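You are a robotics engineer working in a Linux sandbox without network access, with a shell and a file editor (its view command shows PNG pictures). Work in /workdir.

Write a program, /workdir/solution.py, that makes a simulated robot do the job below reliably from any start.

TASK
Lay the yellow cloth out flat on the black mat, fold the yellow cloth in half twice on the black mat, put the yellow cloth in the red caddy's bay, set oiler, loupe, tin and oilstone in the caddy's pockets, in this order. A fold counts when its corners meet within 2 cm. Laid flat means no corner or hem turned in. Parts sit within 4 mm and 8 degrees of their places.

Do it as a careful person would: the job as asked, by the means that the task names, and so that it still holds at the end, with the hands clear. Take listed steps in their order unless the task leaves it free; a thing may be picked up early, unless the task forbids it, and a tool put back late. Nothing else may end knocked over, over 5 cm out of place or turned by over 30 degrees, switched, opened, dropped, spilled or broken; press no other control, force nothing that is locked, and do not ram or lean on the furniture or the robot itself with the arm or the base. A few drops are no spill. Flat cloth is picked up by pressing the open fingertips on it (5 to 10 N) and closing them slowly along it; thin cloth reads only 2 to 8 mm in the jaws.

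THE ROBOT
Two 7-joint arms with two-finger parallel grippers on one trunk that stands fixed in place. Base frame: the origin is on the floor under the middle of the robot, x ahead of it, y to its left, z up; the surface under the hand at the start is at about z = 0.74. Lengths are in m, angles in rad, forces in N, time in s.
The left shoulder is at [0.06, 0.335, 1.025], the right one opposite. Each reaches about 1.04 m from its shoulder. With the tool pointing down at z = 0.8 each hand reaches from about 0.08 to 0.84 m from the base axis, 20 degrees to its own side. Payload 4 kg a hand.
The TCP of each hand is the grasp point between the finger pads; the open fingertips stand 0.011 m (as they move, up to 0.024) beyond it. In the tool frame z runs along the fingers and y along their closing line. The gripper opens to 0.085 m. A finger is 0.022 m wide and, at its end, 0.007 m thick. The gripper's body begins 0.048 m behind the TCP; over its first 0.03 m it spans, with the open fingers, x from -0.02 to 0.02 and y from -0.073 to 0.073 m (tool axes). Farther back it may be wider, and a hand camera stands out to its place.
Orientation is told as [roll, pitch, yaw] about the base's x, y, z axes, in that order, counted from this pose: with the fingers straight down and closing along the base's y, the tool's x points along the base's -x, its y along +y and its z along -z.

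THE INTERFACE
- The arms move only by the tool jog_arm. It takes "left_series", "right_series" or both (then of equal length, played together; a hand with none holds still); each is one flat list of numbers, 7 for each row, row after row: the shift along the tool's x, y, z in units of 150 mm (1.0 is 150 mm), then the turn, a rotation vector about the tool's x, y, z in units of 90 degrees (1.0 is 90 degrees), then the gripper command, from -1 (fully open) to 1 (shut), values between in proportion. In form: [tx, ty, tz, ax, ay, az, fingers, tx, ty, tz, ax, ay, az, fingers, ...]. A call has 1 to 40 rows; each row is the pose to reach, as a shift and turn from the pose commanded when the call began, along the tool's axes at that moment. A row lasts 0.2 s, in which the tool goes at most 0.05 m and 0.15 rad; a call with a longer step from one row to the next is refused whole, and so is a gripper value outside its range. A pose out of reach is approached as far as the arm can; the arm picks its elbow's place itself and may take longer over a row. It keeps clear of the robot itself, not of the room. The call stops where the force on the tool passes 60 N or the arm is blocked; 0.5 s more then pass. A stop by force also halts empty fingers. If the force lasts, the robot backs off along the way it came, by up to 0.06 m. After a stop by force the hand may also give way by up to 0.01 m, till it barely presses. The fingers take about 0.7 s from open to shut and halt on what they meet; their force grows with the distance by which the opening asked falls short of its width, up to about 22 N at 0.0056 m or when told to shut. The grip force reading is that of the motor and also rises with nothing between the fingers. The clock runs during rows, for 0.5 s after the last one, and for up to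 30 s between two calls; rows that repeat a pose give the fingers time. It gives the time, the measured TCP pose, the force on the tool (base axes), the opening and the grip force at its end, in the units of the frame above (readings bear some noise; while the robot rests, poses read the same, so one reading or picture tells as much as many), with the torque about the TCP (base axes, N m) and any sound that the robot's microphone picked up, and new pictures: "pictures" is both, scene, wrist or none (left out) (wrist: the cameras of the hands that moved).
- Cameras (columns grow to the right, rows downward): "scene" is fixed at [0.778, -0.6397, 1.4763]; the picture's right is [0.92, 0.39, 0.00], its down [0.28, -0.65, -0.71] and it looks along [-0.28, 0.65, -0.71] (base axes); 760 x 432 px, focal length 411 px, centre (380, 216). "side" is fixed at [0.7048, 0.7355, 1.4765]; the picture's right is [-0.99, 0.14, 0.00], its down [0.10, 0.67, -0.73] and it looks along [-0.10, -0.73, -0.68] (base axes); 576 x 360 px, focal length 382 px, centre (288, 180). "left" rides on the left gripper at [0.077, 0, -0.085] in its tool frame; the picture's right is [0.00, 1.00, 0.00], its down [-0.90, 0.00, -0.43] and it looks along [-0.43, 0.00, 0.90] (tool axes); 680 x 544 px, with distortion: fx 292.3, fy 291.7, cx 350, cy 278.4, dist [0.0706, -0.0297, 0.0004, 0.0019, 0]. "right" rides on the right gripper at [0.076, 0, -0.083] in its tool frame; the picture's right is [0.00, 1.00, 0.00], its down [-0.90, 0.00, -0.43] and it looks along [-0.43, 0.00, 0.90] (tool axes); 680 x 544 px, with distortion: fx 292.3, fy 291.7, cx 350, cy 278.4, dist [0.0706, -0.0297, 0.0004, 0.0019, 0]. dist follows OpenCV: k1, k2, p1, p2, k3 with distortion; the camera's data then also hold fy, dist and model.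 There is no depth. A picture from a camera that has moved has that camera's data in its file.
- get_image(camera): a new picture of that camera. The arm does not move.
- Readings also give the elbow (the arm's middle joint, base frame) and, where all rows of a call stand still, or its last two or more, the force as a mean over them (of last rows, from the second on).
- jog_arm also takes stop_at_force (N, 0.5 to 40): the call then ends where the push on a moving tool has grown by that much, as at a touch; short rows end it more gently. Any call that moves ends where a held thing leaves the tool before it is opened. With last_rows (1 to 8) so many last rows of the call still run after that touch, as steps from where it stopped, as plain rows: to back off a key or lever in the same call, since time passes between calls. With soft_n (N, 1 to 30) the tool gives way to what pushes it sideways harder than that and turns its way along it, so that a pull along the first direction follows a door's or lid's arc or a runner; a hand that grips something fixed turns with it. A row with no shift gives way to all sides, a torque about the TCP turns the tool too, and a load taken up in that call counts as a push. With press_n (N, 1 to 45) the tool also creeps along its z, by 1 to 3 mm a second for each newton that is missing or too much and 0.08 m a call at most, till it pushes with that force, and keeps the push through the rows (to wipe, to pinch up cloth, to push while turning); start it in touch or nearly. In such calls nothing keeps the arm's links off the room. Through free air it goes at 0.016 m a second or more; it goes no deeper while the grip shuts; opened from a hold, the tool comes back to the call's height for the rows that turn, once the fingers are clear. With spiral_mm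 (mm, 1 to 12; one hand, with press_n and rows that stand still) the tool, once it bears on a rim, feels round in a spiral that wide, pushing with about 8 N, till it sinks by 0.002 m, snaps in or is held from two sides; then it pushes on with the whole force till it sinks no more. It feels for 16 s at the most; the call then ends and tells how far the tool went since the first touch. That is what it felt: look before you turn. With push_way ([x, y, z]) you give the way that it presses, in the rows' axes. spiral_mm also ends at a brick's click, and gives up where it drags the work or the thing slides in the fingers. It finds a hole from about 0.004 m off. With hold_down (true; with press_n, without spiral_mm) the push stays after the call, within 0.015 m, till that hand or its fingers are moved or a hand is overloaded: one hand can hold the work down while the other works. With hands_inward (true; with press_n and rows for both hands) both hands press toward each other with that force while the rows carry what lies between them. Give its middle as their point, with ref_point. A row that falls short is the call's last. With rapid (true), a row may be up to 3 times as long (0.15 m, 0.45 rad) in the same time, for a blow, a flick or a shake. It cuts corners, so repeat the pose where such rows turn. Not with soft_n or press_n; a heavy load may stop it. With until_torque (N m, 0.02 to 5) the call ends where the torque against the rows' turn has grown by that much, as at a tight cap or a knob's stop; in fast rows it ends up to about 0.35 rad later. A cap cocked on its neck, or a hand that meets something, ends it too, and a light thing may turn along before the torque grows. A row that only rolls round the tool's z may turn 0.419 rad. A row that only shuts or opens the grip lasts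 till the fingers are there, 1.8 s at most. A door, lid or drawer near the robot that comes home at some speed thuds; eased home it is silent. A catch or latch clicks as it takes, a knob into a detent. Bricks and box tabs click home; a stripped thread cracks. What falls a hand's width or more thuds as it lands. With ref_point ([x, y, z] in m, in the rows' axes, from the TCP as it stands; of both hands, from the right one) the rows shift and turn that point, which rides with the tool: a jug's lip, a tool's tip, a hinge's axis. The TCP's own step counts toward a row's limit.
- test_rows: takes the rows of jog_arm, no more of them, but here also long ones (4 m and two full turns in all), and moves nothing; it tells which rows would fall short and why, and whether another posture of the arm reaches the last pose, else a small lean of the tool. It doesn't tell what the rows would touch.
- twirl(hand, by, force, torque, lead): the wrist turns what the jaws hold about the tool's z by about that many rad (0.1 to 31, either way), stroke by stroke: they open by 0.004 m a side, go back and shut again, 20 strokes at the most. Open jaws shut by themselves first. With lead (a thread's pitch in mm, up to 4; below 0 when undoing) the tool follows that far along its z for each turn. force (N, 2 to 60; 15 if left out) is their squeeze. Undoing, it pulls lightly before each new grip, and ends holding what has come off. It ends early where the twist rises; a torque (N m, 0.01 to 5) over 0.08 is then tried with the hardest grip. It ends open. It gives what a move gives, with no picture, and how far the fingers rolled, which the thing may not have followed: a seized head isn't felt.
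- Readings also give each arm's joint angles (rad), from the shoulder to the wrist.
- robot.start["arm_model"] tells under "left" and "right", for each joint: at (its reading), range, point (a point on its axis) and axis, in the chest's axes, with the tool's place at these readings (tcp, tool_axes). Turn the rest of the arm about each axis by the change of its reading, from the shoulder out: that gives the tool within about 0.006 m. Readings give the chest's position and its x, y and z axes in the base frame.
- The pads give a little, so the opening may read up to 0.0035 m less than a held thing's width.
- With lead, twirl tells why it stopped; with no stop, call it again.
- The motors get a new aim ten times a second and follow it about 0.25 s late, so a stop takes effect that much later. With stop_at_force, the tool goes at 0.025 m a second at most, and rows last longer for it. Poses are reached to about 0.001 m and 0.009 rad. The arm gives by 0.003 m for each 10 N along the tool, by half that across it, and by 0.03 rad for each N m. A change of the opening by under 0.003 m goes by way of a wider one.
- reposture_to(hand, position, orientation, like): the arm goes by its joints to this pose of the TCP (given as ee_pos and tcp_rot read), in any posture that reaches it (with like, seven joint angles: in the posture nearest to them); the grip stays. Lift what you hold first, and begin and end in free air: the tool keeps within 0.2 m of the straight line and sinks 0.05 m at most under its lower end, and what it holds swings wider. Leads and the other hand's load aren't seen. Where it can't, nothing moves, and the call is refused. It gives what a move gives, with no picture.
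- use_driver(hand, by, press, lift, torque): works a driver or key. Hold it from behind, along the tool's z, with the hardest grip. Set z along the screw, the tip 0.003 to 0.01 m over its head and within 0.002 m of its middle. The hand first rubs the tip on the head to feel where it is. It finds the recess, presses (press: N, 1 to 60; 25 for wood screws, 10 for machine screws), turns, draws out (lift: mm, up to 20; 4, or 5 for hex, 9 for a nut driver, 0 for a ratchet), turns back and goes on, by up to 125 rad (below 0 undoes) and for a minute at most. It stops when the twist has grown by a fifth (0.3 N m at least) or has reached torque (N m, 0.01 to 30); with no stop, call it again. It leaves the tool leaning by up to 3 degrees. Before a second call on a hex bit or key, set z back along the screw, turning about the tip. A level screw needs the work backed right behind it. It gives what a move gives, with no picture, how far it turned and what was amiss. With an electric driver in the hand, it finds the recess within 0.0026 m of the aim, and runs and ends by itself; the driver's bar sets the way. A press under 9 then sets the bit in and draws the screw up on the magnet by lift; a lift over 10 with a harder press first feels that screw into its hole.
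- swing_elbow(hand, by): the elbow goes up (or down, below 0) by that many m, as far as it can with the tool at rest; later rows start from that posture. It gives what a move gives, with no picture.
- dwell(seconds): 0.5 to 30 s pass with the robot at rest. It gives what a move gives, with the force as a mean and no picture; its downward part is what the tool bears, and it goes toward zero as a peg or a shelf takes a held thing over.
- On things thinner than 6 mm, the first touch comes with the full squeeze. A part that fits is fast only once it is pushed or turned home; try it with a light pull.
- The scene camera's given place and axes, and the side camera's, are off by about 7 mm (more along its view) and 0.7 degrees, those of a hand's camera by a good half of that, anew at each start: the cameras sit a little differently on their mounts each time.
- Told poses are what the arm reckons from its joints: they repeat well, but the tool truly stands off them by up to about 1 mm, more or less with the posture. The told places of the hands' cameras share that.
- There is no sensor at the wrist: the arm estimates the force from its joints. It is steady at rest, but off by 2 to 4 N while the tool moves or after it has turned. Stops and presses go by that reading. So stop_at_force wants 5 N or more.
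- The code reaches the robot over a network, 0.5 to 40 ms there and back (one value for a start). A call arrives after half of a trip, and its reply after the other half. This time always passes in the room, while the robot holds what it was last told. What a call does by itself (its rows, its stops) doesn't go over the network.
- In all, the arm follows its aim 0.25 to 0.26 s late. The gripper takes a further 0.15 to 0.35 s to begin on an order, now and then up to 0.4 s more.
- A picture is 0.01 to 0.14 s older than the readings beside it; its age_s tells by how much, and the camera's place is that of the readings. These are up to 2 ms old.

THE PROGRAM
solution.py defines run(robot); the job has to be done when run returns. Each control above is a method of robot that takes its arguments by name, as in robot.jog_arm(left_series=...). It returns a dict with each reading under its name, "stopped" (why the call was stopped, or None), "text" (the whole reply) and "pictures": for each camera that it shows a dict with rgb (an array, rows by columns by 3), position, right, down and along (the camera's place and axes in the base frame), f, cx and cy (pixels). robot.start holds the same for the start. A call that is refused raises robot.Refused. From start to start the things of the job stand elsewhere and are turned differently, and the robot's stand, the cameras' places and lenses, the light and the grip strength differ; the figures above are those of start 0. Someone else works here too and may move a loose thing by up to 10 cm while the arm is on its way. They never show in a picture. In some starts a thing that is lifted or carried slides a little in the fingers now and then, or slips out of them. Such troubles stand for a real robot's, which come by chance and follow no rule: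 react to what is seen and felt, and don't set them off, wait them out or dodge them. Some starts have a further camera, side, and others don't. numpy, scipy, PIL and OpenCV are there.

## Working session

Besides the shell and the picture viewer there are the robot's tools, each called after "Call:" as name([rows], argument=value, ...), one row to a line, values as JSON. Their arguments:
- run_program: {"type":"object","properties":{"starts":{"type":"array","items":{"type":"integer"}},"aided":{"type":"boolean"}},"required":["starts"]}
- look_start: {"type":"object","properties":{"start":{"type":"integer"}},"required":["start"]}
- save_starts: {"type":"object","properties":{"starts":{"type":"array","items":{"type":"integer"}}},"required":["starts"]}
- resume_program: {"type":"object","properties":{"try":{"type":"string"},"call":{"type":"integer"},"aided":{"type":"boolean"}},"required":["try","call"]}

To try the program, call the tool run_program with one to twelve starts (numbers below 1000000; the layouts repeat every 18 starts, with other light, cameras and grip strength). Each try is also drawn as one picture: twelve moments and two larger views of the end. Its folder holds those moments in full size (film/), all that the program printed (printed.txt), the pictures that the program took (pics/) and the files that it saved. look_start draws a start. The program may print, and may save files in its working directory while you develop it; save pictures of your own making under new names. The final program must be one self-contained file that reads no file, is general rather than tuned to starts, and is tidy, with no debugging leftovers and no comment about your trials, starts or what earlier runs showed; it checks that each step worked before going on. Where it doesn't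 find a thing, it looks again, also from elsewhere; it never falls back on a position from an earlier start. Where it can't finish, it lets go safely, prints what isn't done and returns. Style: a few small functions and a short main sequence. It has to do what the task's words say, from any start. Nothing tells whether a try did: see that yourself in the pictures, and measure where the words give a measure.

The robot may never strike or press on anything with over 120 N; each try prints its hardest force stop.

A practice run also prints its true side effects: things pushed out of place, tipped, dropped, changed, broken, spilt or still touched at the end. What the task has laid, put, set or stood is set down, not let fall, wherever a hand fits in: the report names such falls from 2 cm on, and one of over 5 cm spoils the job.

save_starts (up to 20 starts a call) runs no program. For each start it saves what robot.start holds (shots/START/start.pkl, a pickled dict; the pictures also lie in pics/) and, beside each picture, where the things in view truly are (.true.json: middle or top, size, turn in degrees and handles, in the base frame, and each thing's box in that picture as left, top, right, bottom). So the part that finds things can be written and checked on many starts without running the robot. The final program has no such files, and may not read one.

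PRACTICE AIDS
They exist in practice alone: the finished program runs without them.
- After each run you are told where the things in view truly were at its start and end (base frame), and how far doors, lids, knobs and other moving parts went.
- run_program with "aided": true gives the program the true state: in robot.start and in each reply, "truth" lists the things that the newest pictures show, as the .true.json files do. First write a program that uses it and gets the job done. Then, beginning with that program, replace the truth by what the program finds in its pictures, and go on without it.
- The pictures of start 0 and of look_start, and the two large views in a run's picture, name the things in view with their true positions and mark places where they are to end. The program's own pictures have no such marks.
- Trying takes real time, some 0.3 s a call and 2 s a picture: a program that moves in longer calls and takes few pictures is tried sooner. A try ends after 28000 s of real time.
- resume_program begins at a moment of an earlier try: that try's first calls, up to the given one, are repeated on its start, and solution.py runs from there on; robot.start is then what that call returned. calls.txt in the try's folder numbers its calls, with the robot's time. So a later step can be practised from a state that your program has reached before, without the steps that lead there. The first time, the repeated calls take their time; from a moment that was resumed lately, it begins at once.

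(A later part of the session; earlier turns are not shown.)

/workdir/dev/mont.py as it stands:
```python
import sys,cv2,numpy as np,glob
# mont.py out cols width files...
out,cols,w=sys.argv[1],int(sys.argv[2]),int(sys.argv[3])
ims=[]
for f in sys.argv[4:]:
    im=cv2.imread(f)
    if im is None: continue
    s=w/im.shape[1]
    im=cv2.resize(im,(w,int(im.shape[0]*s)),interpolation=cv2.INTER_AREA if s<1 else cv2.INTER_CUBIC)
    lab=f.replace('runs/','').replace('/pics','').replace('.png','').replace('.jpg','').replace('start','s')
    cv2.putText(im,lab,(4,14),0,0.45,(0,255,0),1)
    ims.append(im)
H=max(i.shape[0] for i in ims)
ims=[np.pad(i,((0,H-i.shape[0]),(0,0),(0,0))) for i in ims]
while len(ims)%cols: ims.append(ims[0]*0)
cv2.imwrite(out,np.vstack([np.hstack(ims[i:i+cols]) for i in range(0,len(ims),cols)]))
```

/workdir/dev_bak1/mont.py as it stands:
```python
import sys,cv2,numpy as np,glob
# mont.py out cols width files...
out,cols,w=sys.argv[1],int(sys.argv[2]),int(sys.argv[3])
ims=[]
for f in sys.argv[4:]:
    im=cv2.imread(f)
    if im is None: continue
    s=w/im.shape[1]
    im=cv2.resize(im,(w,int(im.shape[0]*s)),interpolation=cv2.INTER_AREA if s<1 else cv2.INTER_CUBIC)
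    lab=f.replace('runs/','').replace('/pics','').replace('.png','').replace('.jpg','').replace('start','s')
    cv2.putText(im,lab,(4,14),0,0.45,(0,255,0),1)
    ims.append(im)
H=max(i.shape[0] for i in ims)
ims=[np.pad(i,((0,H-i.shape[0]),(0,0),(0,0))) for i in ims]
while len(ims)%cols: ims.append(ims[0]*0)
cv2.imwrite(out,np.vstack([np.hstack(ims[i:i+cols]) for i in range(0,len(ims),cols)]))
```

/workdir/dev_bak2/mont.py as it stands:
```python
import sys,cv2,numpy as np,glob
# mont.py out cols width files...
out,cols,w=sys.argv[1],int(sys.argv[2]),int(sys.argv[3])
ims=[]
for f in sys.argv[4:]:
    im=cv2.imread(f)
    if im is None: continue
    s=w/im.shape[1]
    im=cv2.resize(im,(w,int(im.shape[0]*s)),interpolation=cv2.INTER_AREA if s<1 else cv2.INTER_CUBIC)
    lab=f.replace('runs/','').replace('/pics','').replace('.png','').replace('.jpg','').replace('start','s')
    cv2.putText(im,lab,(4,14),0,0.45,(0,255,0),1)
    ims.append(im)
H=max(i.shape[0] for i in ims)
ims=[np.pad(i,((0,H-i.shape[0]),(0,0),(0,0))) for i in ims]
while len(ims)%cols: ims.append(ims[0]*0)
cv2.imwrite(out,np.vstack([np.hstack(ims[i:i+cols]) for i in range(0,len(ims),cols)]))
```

View /tmp/m.png

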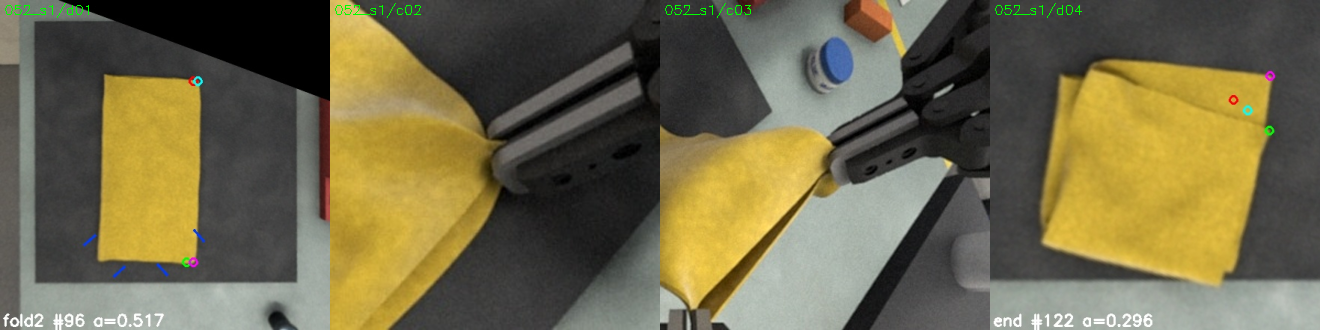

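```bash
cd /workdir; for r in $(seq 20 46); do R=runs/0${r}_start1; echo "$r $(grep -E '^(CALL|STEPS)' $R/solution.py | tail -2 | tr '\n' ' ' | cut -c1-50) $(grep -E '^(HELD end|CLOTH end)' $R/log.txt | sed -E 's/HELD end//; s/tip \[0, 0, -743\]//; s/, /,/g' | cut -c1-110 | tr '\n' ';')"; done; python3 dev/mont.py /tmp/m.png 9 170 $(for r in $(seq 20 46); do ls runs/0${r}_start1/[cd][0-9]*.jpg 2>/dev/null| awk -F/ '{print substr($NF,2) " " $0}' | sort -n | cut -d' ' -f2 | tail -1; done)
```

```text
20 CALL=161  
21 CALL=161  
22 CALL=148 STEPS=['first','second','third']  CLOTH end [[0.79,-0.217,0.749],[0.801,-0.203,0.754],[0.785,-0.206,0.746],[0.78,-0.233,0.745]] 0.28 0.778 hems ;
23 CALL=148 STEPS=['first','second','third']  
24 CALL=148 STEPS=['first','second','third']  CLOTH end [[0.82,-0.228,0.748],[0.724,-0.159,0.757],[0.729,-0.155,0.75],[0.775,-0.191,0.754]] 0.3 0.777 hems [;
25 CALL=161  CLOTH end [[0.664,0.201,0.745],[0.658,0.195,0.757],[0.649,-0.082,0.747],[0.65,-0.082,0.754]] 0.48 0.766 hems [;
26 CALL=161 STEPS=['second']; DK=0.013; DM=0.013  
27 CALL=161 STEPS=['second']; DK=0.013; DM=0.008; EAS 
28 CALL=161 STEPS=['second']; BIAS2=0.0; BITE_N=0.036 
29 CALL=161 STEPS=['second']; IN_K=0.013; IN_M=0.008; 
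30 CALL=161 STEPS=['second']; PART=0.35; BITE=0.028;    [[673,217,2],[663,214,8],[723,48,7],[654,214,28]] spread 180;
31 CALL=161 STEPS=['second']; DK=0.011; DM=0.008; EAS   [[665,213,1],[657,211,2],[649,257,18],[663,258,27]] spread 53;
32 CALL=161 STEPS=['second']; BIAS2=0.0; BITE_N=0.046   [[654,41,1],[449,53,-1],[535,62,1],[667,-28,7]] spread 232;
33 CALL=161 STEPS=['second']; DK=0.009; DM=0.006; EAS  open 0.28 top 0.782  [[664,221,2],[662,215,1],[663,220,19],[629,252,5]] spread 49;
34 CALL=161 STEPS=['second']; DK=0.009; DM=0.006; EAS  open 0.24 top 0.776  [[673,219,1],[664,215,2],[643,238,16],[652,241,21]] spread 38;
35 CALL=161 STEPS=['second']; DK=0.009; DM=0.006; EAS 
36 CALL=161 STEPS=['second']; DK=0.009; DM=0.006; EAS  open 0.24 top 0.788  [[671,214,1],[661,212,3],[652,206,22],[653,239,25]] spread 39;
37 CALL=161 STEPS=['second']; MODE='P3'; DK=0.009; DM  open 0.3 top 0.786  [[631,93,1],[622,90,1],[669,80,9],[680,91,13]] spread 59;
38 CALL=161 STEPS=['second']; DK=0.009; DM=0.003; EAS  open 0.24 top 0.793  [[673,216,1],[663,215,4],[653,227,21],[661,224,25]] spread 30;
39 CALL=161 STEPS=['second']; DK=0.009; DM=0.003; EAS  open 0.26 top 0.781  [[647,-6,12],[608,-15,9],[615,-1,6],[617,4,6]] spread 40;
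40 CALL=148 STEPS=['first','second']; BIAS1=0.001   open 0.5 top 0.759  [[790,-4,1],[785,3,11],[490,7,1],[495,-1,1]] spread 300; open 0.3 top 0.777  [[705,-13,1],[707,-3,8],[639,8,32],[670,5,27]] spread 75;
41 CALL=168 STEPS=['second']   open 0.24 top 0.776  [[704,-4,1],[706,9,5],[691,2,22],[714,5,11]] spread 25;
42 CALL=168 STEPS=['second']; BIAS1=0   open 0.27 top 0.784  [[713,-17,1],[712,-7,8],[695,21,26],[710,17,25]] spread 48;
43 CALL=168 STEPS=['second']; BIAS1=0   open 0.26 top 0.773  [[700,-13,1],[701,0,5],[686,-12,22],[700,-10,17]] xy spread 19;
44 CALL=148 STEPS=['first','second','third']; BIAS1=-  open 0.51 top 0.761  [[796,-3,1],[791,6,9],[496,0,1],[501,-8,1]] xy spread 300; open 0.29 top 0.766  [[703,-28,1],[704,-12,4],[681,-53,14],[691,-57,15]] xy spread 47; open 0.4 top 0.778  [[606,-134,8],[620,-120,2],[774,-343,27],[785,-348,13]] xy spread 281;
45 STEPS=['first','second','third']; BIAS1=-0.002 STE  open 0.27 top 0.777  [[700,-14,1],[700,-1,5],[685,-24,16],[692,-29,19]] xy spread 29;
46 STEPS=['first','second','third']; BIAS1=-0.002 STE  open 0.26 top 0.773  [[690,-11,1],[692,2,4],[683,-9,20],[690,-15,16]] xy spread 17; open 0.24 top 0.789  [[794,-330,8],[793,-328,16],[793,-333,46],[794,-341,39]] xy spread 13;
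```

View /tmp/m.png

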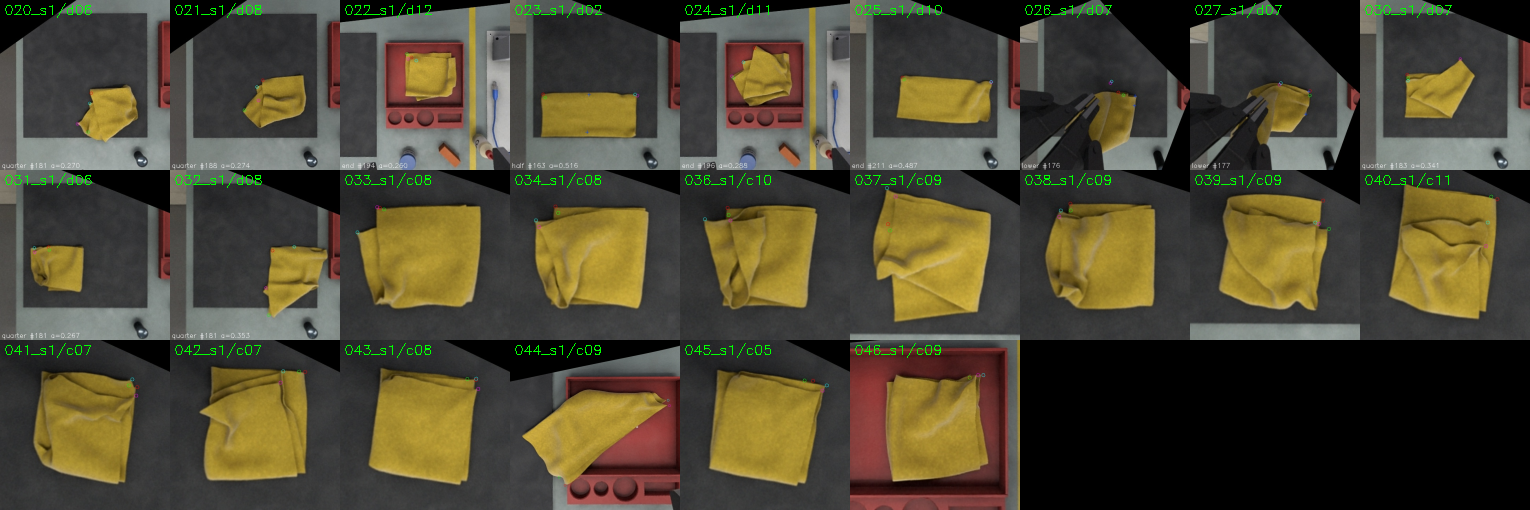

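```bash
cd /workdir; wc -l dev/*.py dev/*.sh; cat dev/a_head.py dev/b_motion.py
```

```text
    91 dev/a_head.py
   200 dev/b_motion.py
   196 dev/c_vision.py
   560 dev/d_cloth.py
    62 dev/dbg.py
    19 dev/e1.py
    38 dev/e10.py
    21 dev/e11.py
    21 dev/e12.py
    49 dev/e13.py
    35 dev/e14.py
    43 dev/e15.py
    23 dev/e16.py
    26 dev/e17.py
    19 dev/e18.py
    26 dev/e19.py
    30 dev/e2.py
    27 dev/e20.py
    81 dev/e21.py
     8 dev/e22.py
     6 dev/e23.py
    22 dev/e24.py
    26 dev/e25.py
    35 dev/e3.py
    29 dev/e4.py
    43 dev/e5.py
    47 dev/e6.py
    15 dev/e7.py
    23 dev/e8.py
    24 dev/e9.py
   275 dev/e_parts.py
     4 dev/ed.py
    17 dev/ev.py
    23 dev/fake.py
    71 dev/lib0.py
    10 dev/lint.py
    16 dev/mont.py
    40 dev/off.py
   246 dev/old_d_cloth.py
     7 dev/res.py
    12 dev/seq.py
     7 dev/t_mat.py
    61 dev/x_common.py
     4 dev/last.sh
     3 dev/mk.sh
     2 dev/show.sh
     3 dev/x2.sh
  2646 total
"""Spread and fold the yellow cloth, lay it in the caddy, then fill the caddy's pockets."""
import itertools
from collections import namedtuple

import cv2
import numpy as np
from scipy import ndimage
from scipy.optimize import least_squares, minimize
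from scipy.spatial.transform import Rotation

HANDS = ("left", "right")
SHOULDER = {"left": np.array([0.06, 0.335, 1.025]), "right": np.array([0.06, -0.335, 1.025])}
UPPER_ARM, FOREARM = 0.421, 0.314
ARM_REACH = 0.716       # shoulder to wrist, elbow still a little bent
ARM_FOLDED = 0.27       # the same, elbow nearly fully bent
HAND_LENGTH = 0.31      # wrist to TCP
FULL_GAP = 0.085
EMPTY = 0.0006          # shut fingers that read less hold nothing
FINGER_ROW = 305        # below this row a hand's picture shows its own fingers
MAX_LEAN = 0.72         # more would bring the hand's body down on the table
TABLE_Z = 0.74
MAT_Z = 0.743
MAT_SIDE = 0.4
HEMS = np.array([0.276, 0.296])
PINCH_GAP = 0.038
CADDY_SIDES = np.array([0.264, 0.24])
FLOOR_Z, STRIP_Z = 0.744, 0.76      # the caddy's floor, and the top of its strip of pockets
BAY = np.array([0.032, 0.0])        # the bay's middle in the caddy's frame
BAY_SIDES = np.array([0.192, 0.232])

# Colours are ranges of hue, saturation and brightness, in pictures scaled so that the mat is MAT_GREY.
MAT_GREY = 60
YELLOW = (33, 62), (0.42, 1), (40, 999)
RED = (-12, 11), (0.42, 1), (15, 999)
CREAM = (28, 62), (0.13, 0.4), (85, 999)
BLACK = (0, 360), (0, 0.45), (0, 85)
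GLASS = (188, 216), (0.14, 0.5), (50, 999)
BLUE = (205, 238), (0.17, 0.68), (50, 999)
ORANGE = (12, 31), (0.42, 1), (45, 999)

# A part has `sides` (one figure if round) at the height `level`, where the fingers take it `bite` deep. Its pocket
# has the sides `hole` and lies at `pocket`; the hand fits in there at `heading` and `lean` (caddy's frame).
Part = namedtuple("Part", "name colours sides level height bite pocket hole heading lean")
PARTS = (
    Part("oiler", (CREAM, RED), (0.04,), 0.066, 0.118, 0.015, (-0.1, 0.092), (0.0425,), 0.0, 0.0),
    Part("loupe", (GLASS, BLACK), (0.033,), 0.039, 0.04, 0.016, (-0.1, 0.0485), (0.031,), np.pi / 2, 0.4),
    Part("tin", (BLUE,), (0.05,), 0.032, 0.032, 0.013, (-0.1, -0.002), (0.0525,), 0.63, 0.0),
    Part("oilstone", (ORANGE,), (0.025, 0.07), 0.025, 0.025, 0.011, (-0.1, -0.0775), (0.028, 0.073), np.pi / 2, 0.0))


class Failure(Exception):
    """A step of the job cannot be finished."""


# ---------------------------------------------------------------- geometry

def unit(v):
    return np.asarray(v, float) / max(np.linalg.norm(v), 1e-9)


def direction(angle):
    return np.array([np.cos(angle), np.sin(angle)])


def bearing(v):
    return float(np.arctan2(v[1], v[0]))


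def wrap(angle, period=2 * np.pi):
    return (angle + period / 2) % period - period / 2


def leftward(v):
    return np.array([-v[1], v[0]])


def from_frame(frame, points):
    """Base coordinates of points given in a flat frame (x, y, angle)."""
    ahead = direction(frame[2])
    return np.asarray(points, float) @ np.array([ahead, leftward(ahead)]) + frame[:2]


def to_frame(frame, points):
    ahead = direction(frame[2])
    return (np.asarray(points, float) - frame[:2]) @ np.array([ahead, leftward(ahead)]).T


def at_height(points, z):
    points = np.asarray(points, float)
    return np.concatenate([points, np.broadcast_to(z, points.shape[:-1])[..., None]], -1)


# ---------------------------------------------------------------- motion
# A pose is [x, y, z, heading, lean x, lean y, gap]. The heading is the side on which the
# hand's camera stands; the lean is how far, and which way, the fingers point off the vertical.

def pose(xy, z, heading, gap, lean=(0.0, 0.0)):
    return np.array([xy[0], xy[1], z, heading, lean[0], lean[1], gap])


def changed(p, dz=0.0, shift=(0.0, 0.0), gap=None):
    return pose(p[:2] + shift, p[2] + dz, p[3], p[6] if gap is None else gap, p[4:6])


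def tool_axes(p):
    turn = Rotation.from_rotvec([p[5], -p[4], 0]) * Rotation.from_euler("z", p[3])
    return turn.as_matrix() @ np.diag([1.0, -1.0, -1.0])


def attitude(axes, near):
    """The heading, of those that fit the one closest to `near`, and the lean of a tool with these axes."""
    lean = unit(axes[:2, 2]) * np.arccos(np.clip(-axes[2, 2], -1, 1))
    side = Rotation.from_rotvec([-lean[1], lean[0], 0]).apply(axes[:, 0])
    return near + wrap(bearing(side) - near), lean


def outward(hand, xy):
    return bearing(np.asarray(xy[:2]) - SHOULDER[hand][:2])


def arm_joints(hand, p):
    """Where the elbow and the wrist are, with the elbow held up."""
    wrist = p[:3] - HAND_LENGTH * tool_axes(p)[:, 2]
    span = np.linalg.norm(wrist - SHOULDER[hand])
    along = unit(wrist - SHOULDER[hand])
    ahead = min((UPPER_ARM ** 2 - FOREARM ** 2 + span ** 2) / (2 * span), UPPER_ARM)
    up = unit([0, 0, 1] - along[2] * along)
    return SHOULDER[hand] + ahead * along + np.sqrt(UPPER_ARM ** 2 - ahead ** 2) * up, wrist


def stretch(hand, p):
    return np.linalg.norm(arm_joints(hand, p)[1] - SHOULDER[hand])


def reachable(hand, p):
    elbow, wrist = arm_joints(hand, p)
    return stretch(hand, p) <= ARM_REACH and unit(wrist - elbow) @ tool_axes(p)[:, 2] > -0.25


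def body(hand, p):
    """Balls [x, y, z, radius] that cover the fingers, the hand with its cameras and the forearm."""
    finger, knuckle = p[6] / 2 + 0.004, 0.038 + p[6] / 8
    balls = [(0.055, 0, -0.165, 0.045), (0, 0, -0.11, 0.045), (0, 0, -0.17, 0.048), (0, 0, -0.24, 0.05)]
    for side in (-1, 1):
        balls += [(0, side * finger, 0.01, 0.013), (0, side * (finger + 0.008), -0.025, 0.02),
                  (0, side * knuckle, -0.065, 0.028), (side * 0.072, 0, -0.095, 0.03)]
    balls = np.array(balls)
    balls[:, :3] = balls[:, :3] @ tool_axes(p).T + p[:3]
    return np.vstack([balls, at_height(np.linspace(*arm_joints(hand, p), 6), 0.055)])


def clearance(balls, others):
    apart = np.linalg.norm(balls[:, None, :3] - others[:, :3], axis=2)
    return np.min(apart - balls[:, 3:] - others[:, 3], initial=1.0)


def arms_apart(poses):
    return clearance(*(body(hand, poses[hand]) for hand in HANDS))


def leaned(hand, p, way=None):
    """The pose with just enough added lean, outward or along `way`, to be within reach."""
    way = direction(outward(hand, p)) if way is None else way
    p = p.copy()
    while not reachable(hand, p) and np.linalg.norm(p[4:6]) < 1.5:
        p[4:6] += 0.02 * way
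    return p


def rest_pose(hand):
    """A pose beside the work, out of the other arm's way."""
    return pose(SHOULDER[hand][:2] * [1, 1.1] + [0.4, 0], 1.05, 0.0, FULL_GAP)


def other(hand):
    return HANDS[hand == "left"]


def nearest_hand(xy):
    return min(HANDS, key=lambda hand: np.linalg.norm(xy[:2] - SHOULDER[hand][:2]))


class Rig:
    """The robot, moved by poses in the base frame."""

    def __init__(self, robot):
        self.robot = robot
        self.state = robot.start
        self.heading = {hand: outward(hand, robot.start[hand + "_ee_pos"]) + side * robot.start[hand + "_joint angles"][6]
                        for hand, side in zip(HANDS, (-1, 1))}
        self.grip = {hand: FULL_GAP for hand in HANDS}
        self.cameras = {}

    def gap(self, hand):
        return self.state[hand + "_finger_gap"]

    def pose(self, hand):
        """The measured pose, with the gap that was last asked for."""
        axes = Rotation.from_euler("xyz", self.state[hand + "_tcp_rot"]).as_matrix() * [-1, 1, -1]
        heading, lean = attitude(axes, self.heading[hand])
        place = self.state[hand + "_ee_pos"]
        return pose(place, place[2], heading, self.grip[hand], lean)

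    def poses(self, hands=HANDS):
        return {hand: self.pose(hand) for hand in hands}

    def play(self, rows, **options):
        """Run one pose a row for each hand given; tells whether it ran without a stop."""
        for first in range(0, len(next(iter(rows.values()))), 40):
            series = {}
            for hand, poses in rows.items():
                start = self.pose(hand)
                axes = tool_axes(start)
                numbers = []
                for p in poses[first:first + 40]:
                    numbers += list(axes.T @ (p[:3] - start[:3]) / 0.15)
                    numbers += list(Rotation.from_matrix(axes.T @ tool_axes(p)).as_rotvec() / (np.pi / 2))
                    numbers.append(np.clip(1 - 2 * p[6] / FULL_GAP, -1, 1))
                    self.heading[hand], self.grip[hand] = p[3], p[6]
                series[hand + "_series"] = [float(n) for n in numbers]
            self.state = self.robot.jog_arm(**series, **options)
            dbg_call(self, rows, first, options)  #DBG
            if self.state["stopped"]:
                return False
        return True

    def rows_through(self, paths, speed=0.24):
        last = {hand: self.pose(hand) for hand in paths}
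        rows = {hand: [] for hand in paths}
        for goals in zip(*paths.values()):
            steps = [goal - last[hand] for hand, goal in zip(paths, goals)]
            count = max(max(np.linalg.norm(s[:3]) / (0.2 * speed), np.linalg.norm(s[3:6]) / 0.125) for s in steps)
            for hand, goal in zip(paths, goals):
                rows[hand] += list(np.linspace(last[hand], goal, int(count) + 2)[1:])
                last[hand] = goal
        return rows

    def arms_meet(self, rows):
        now = {hand: self.pose(hand) for hand in HANDS}
        least = min(arms_apart({**now, **dict(zip(rows, row))}) for row in zip(*rows.values()))
        return least < min(0.0, arms_apart(now) - 0.005)

    def move(self, paths, speed=0.24, hold=0, **options):
        """Lead the hands through their waypoints, in step with each other."""
        rows = self.rows_through(paths, speed)
        if self.arms_meet(rows):
            raise Failure("the arms would have met")
        rows = {hand: poses + poses[-1:] * hold for hand, poses in rows.items()}
        for _ in range(4):
            if self.play(rows, **options):
                return True
            # Cloth that slides off an open finger also ends a call; the move then goes on.
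            hand = next(iter(rows))
            if "left the tool" not in self.state["stopped"] or any(self.gap(h) < EMPTY and self.grip[h] == 0 for h in rows):
                break
            reached = np.argmin([np.linalg.norm(p[:6] - self.pose(hand)[:6]) for p in rows[hand]])
            rows = self.rows_through({hand: poses[reached:] for hand, poses in rows.items()})
        return False

    def travel(self, goals):
        """Take empty hands to poses in free air; where their ways cross, one draws back first."""
        paths = {hand: [goal] for hand, goal in goals.items()}
        for hand in sorted(HANDS, key=lambda hand: hand in goals):
            if self.arms_meet(self.rows_through(paths)):
                self.go(hand, rest_pose(hand))
        self.move(paths)
        for hand, goal in goals.items():
            if np.linalg.norm(self.pose(hand)[:3] - goal[:3]) > 0.015:
                self.unwind(hand)
                self.go(hand, goal)

    def unwind(self, hand):
        """Bring an arm that is caught at a joint's limit back to its plain posture."""
        dbg("UNWIND", hand, self.state[hand + "_joint angles"])  #DBG
        try:
            self.state = self.robot.reposture_to(
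                hand=hand, position=[float(v) for v in rest_pose(hand)[:3]], orientation=[0.0, 0.0, np.pi],
                like=[0.0, 0.2, 0.0, 1.7, 0.0, 1.25, 0.0])
            dbg_truth(self.state)  #DBG
            self.heading[hand] = 0.0
        except self.robot.Refused:
            self.go(hand, rest_pose(hand))

    def go(self, hand, *waypoints, **options):
        return self.move({hand: waypoints}, **options)

    def picture(self, camera):
        reply = self.robot.get_image(camera=camera)
        dbg_truth(reply)  #DBG
        return View(reply["pictures"][camera], *self.cameras.get(camera, ()))
```

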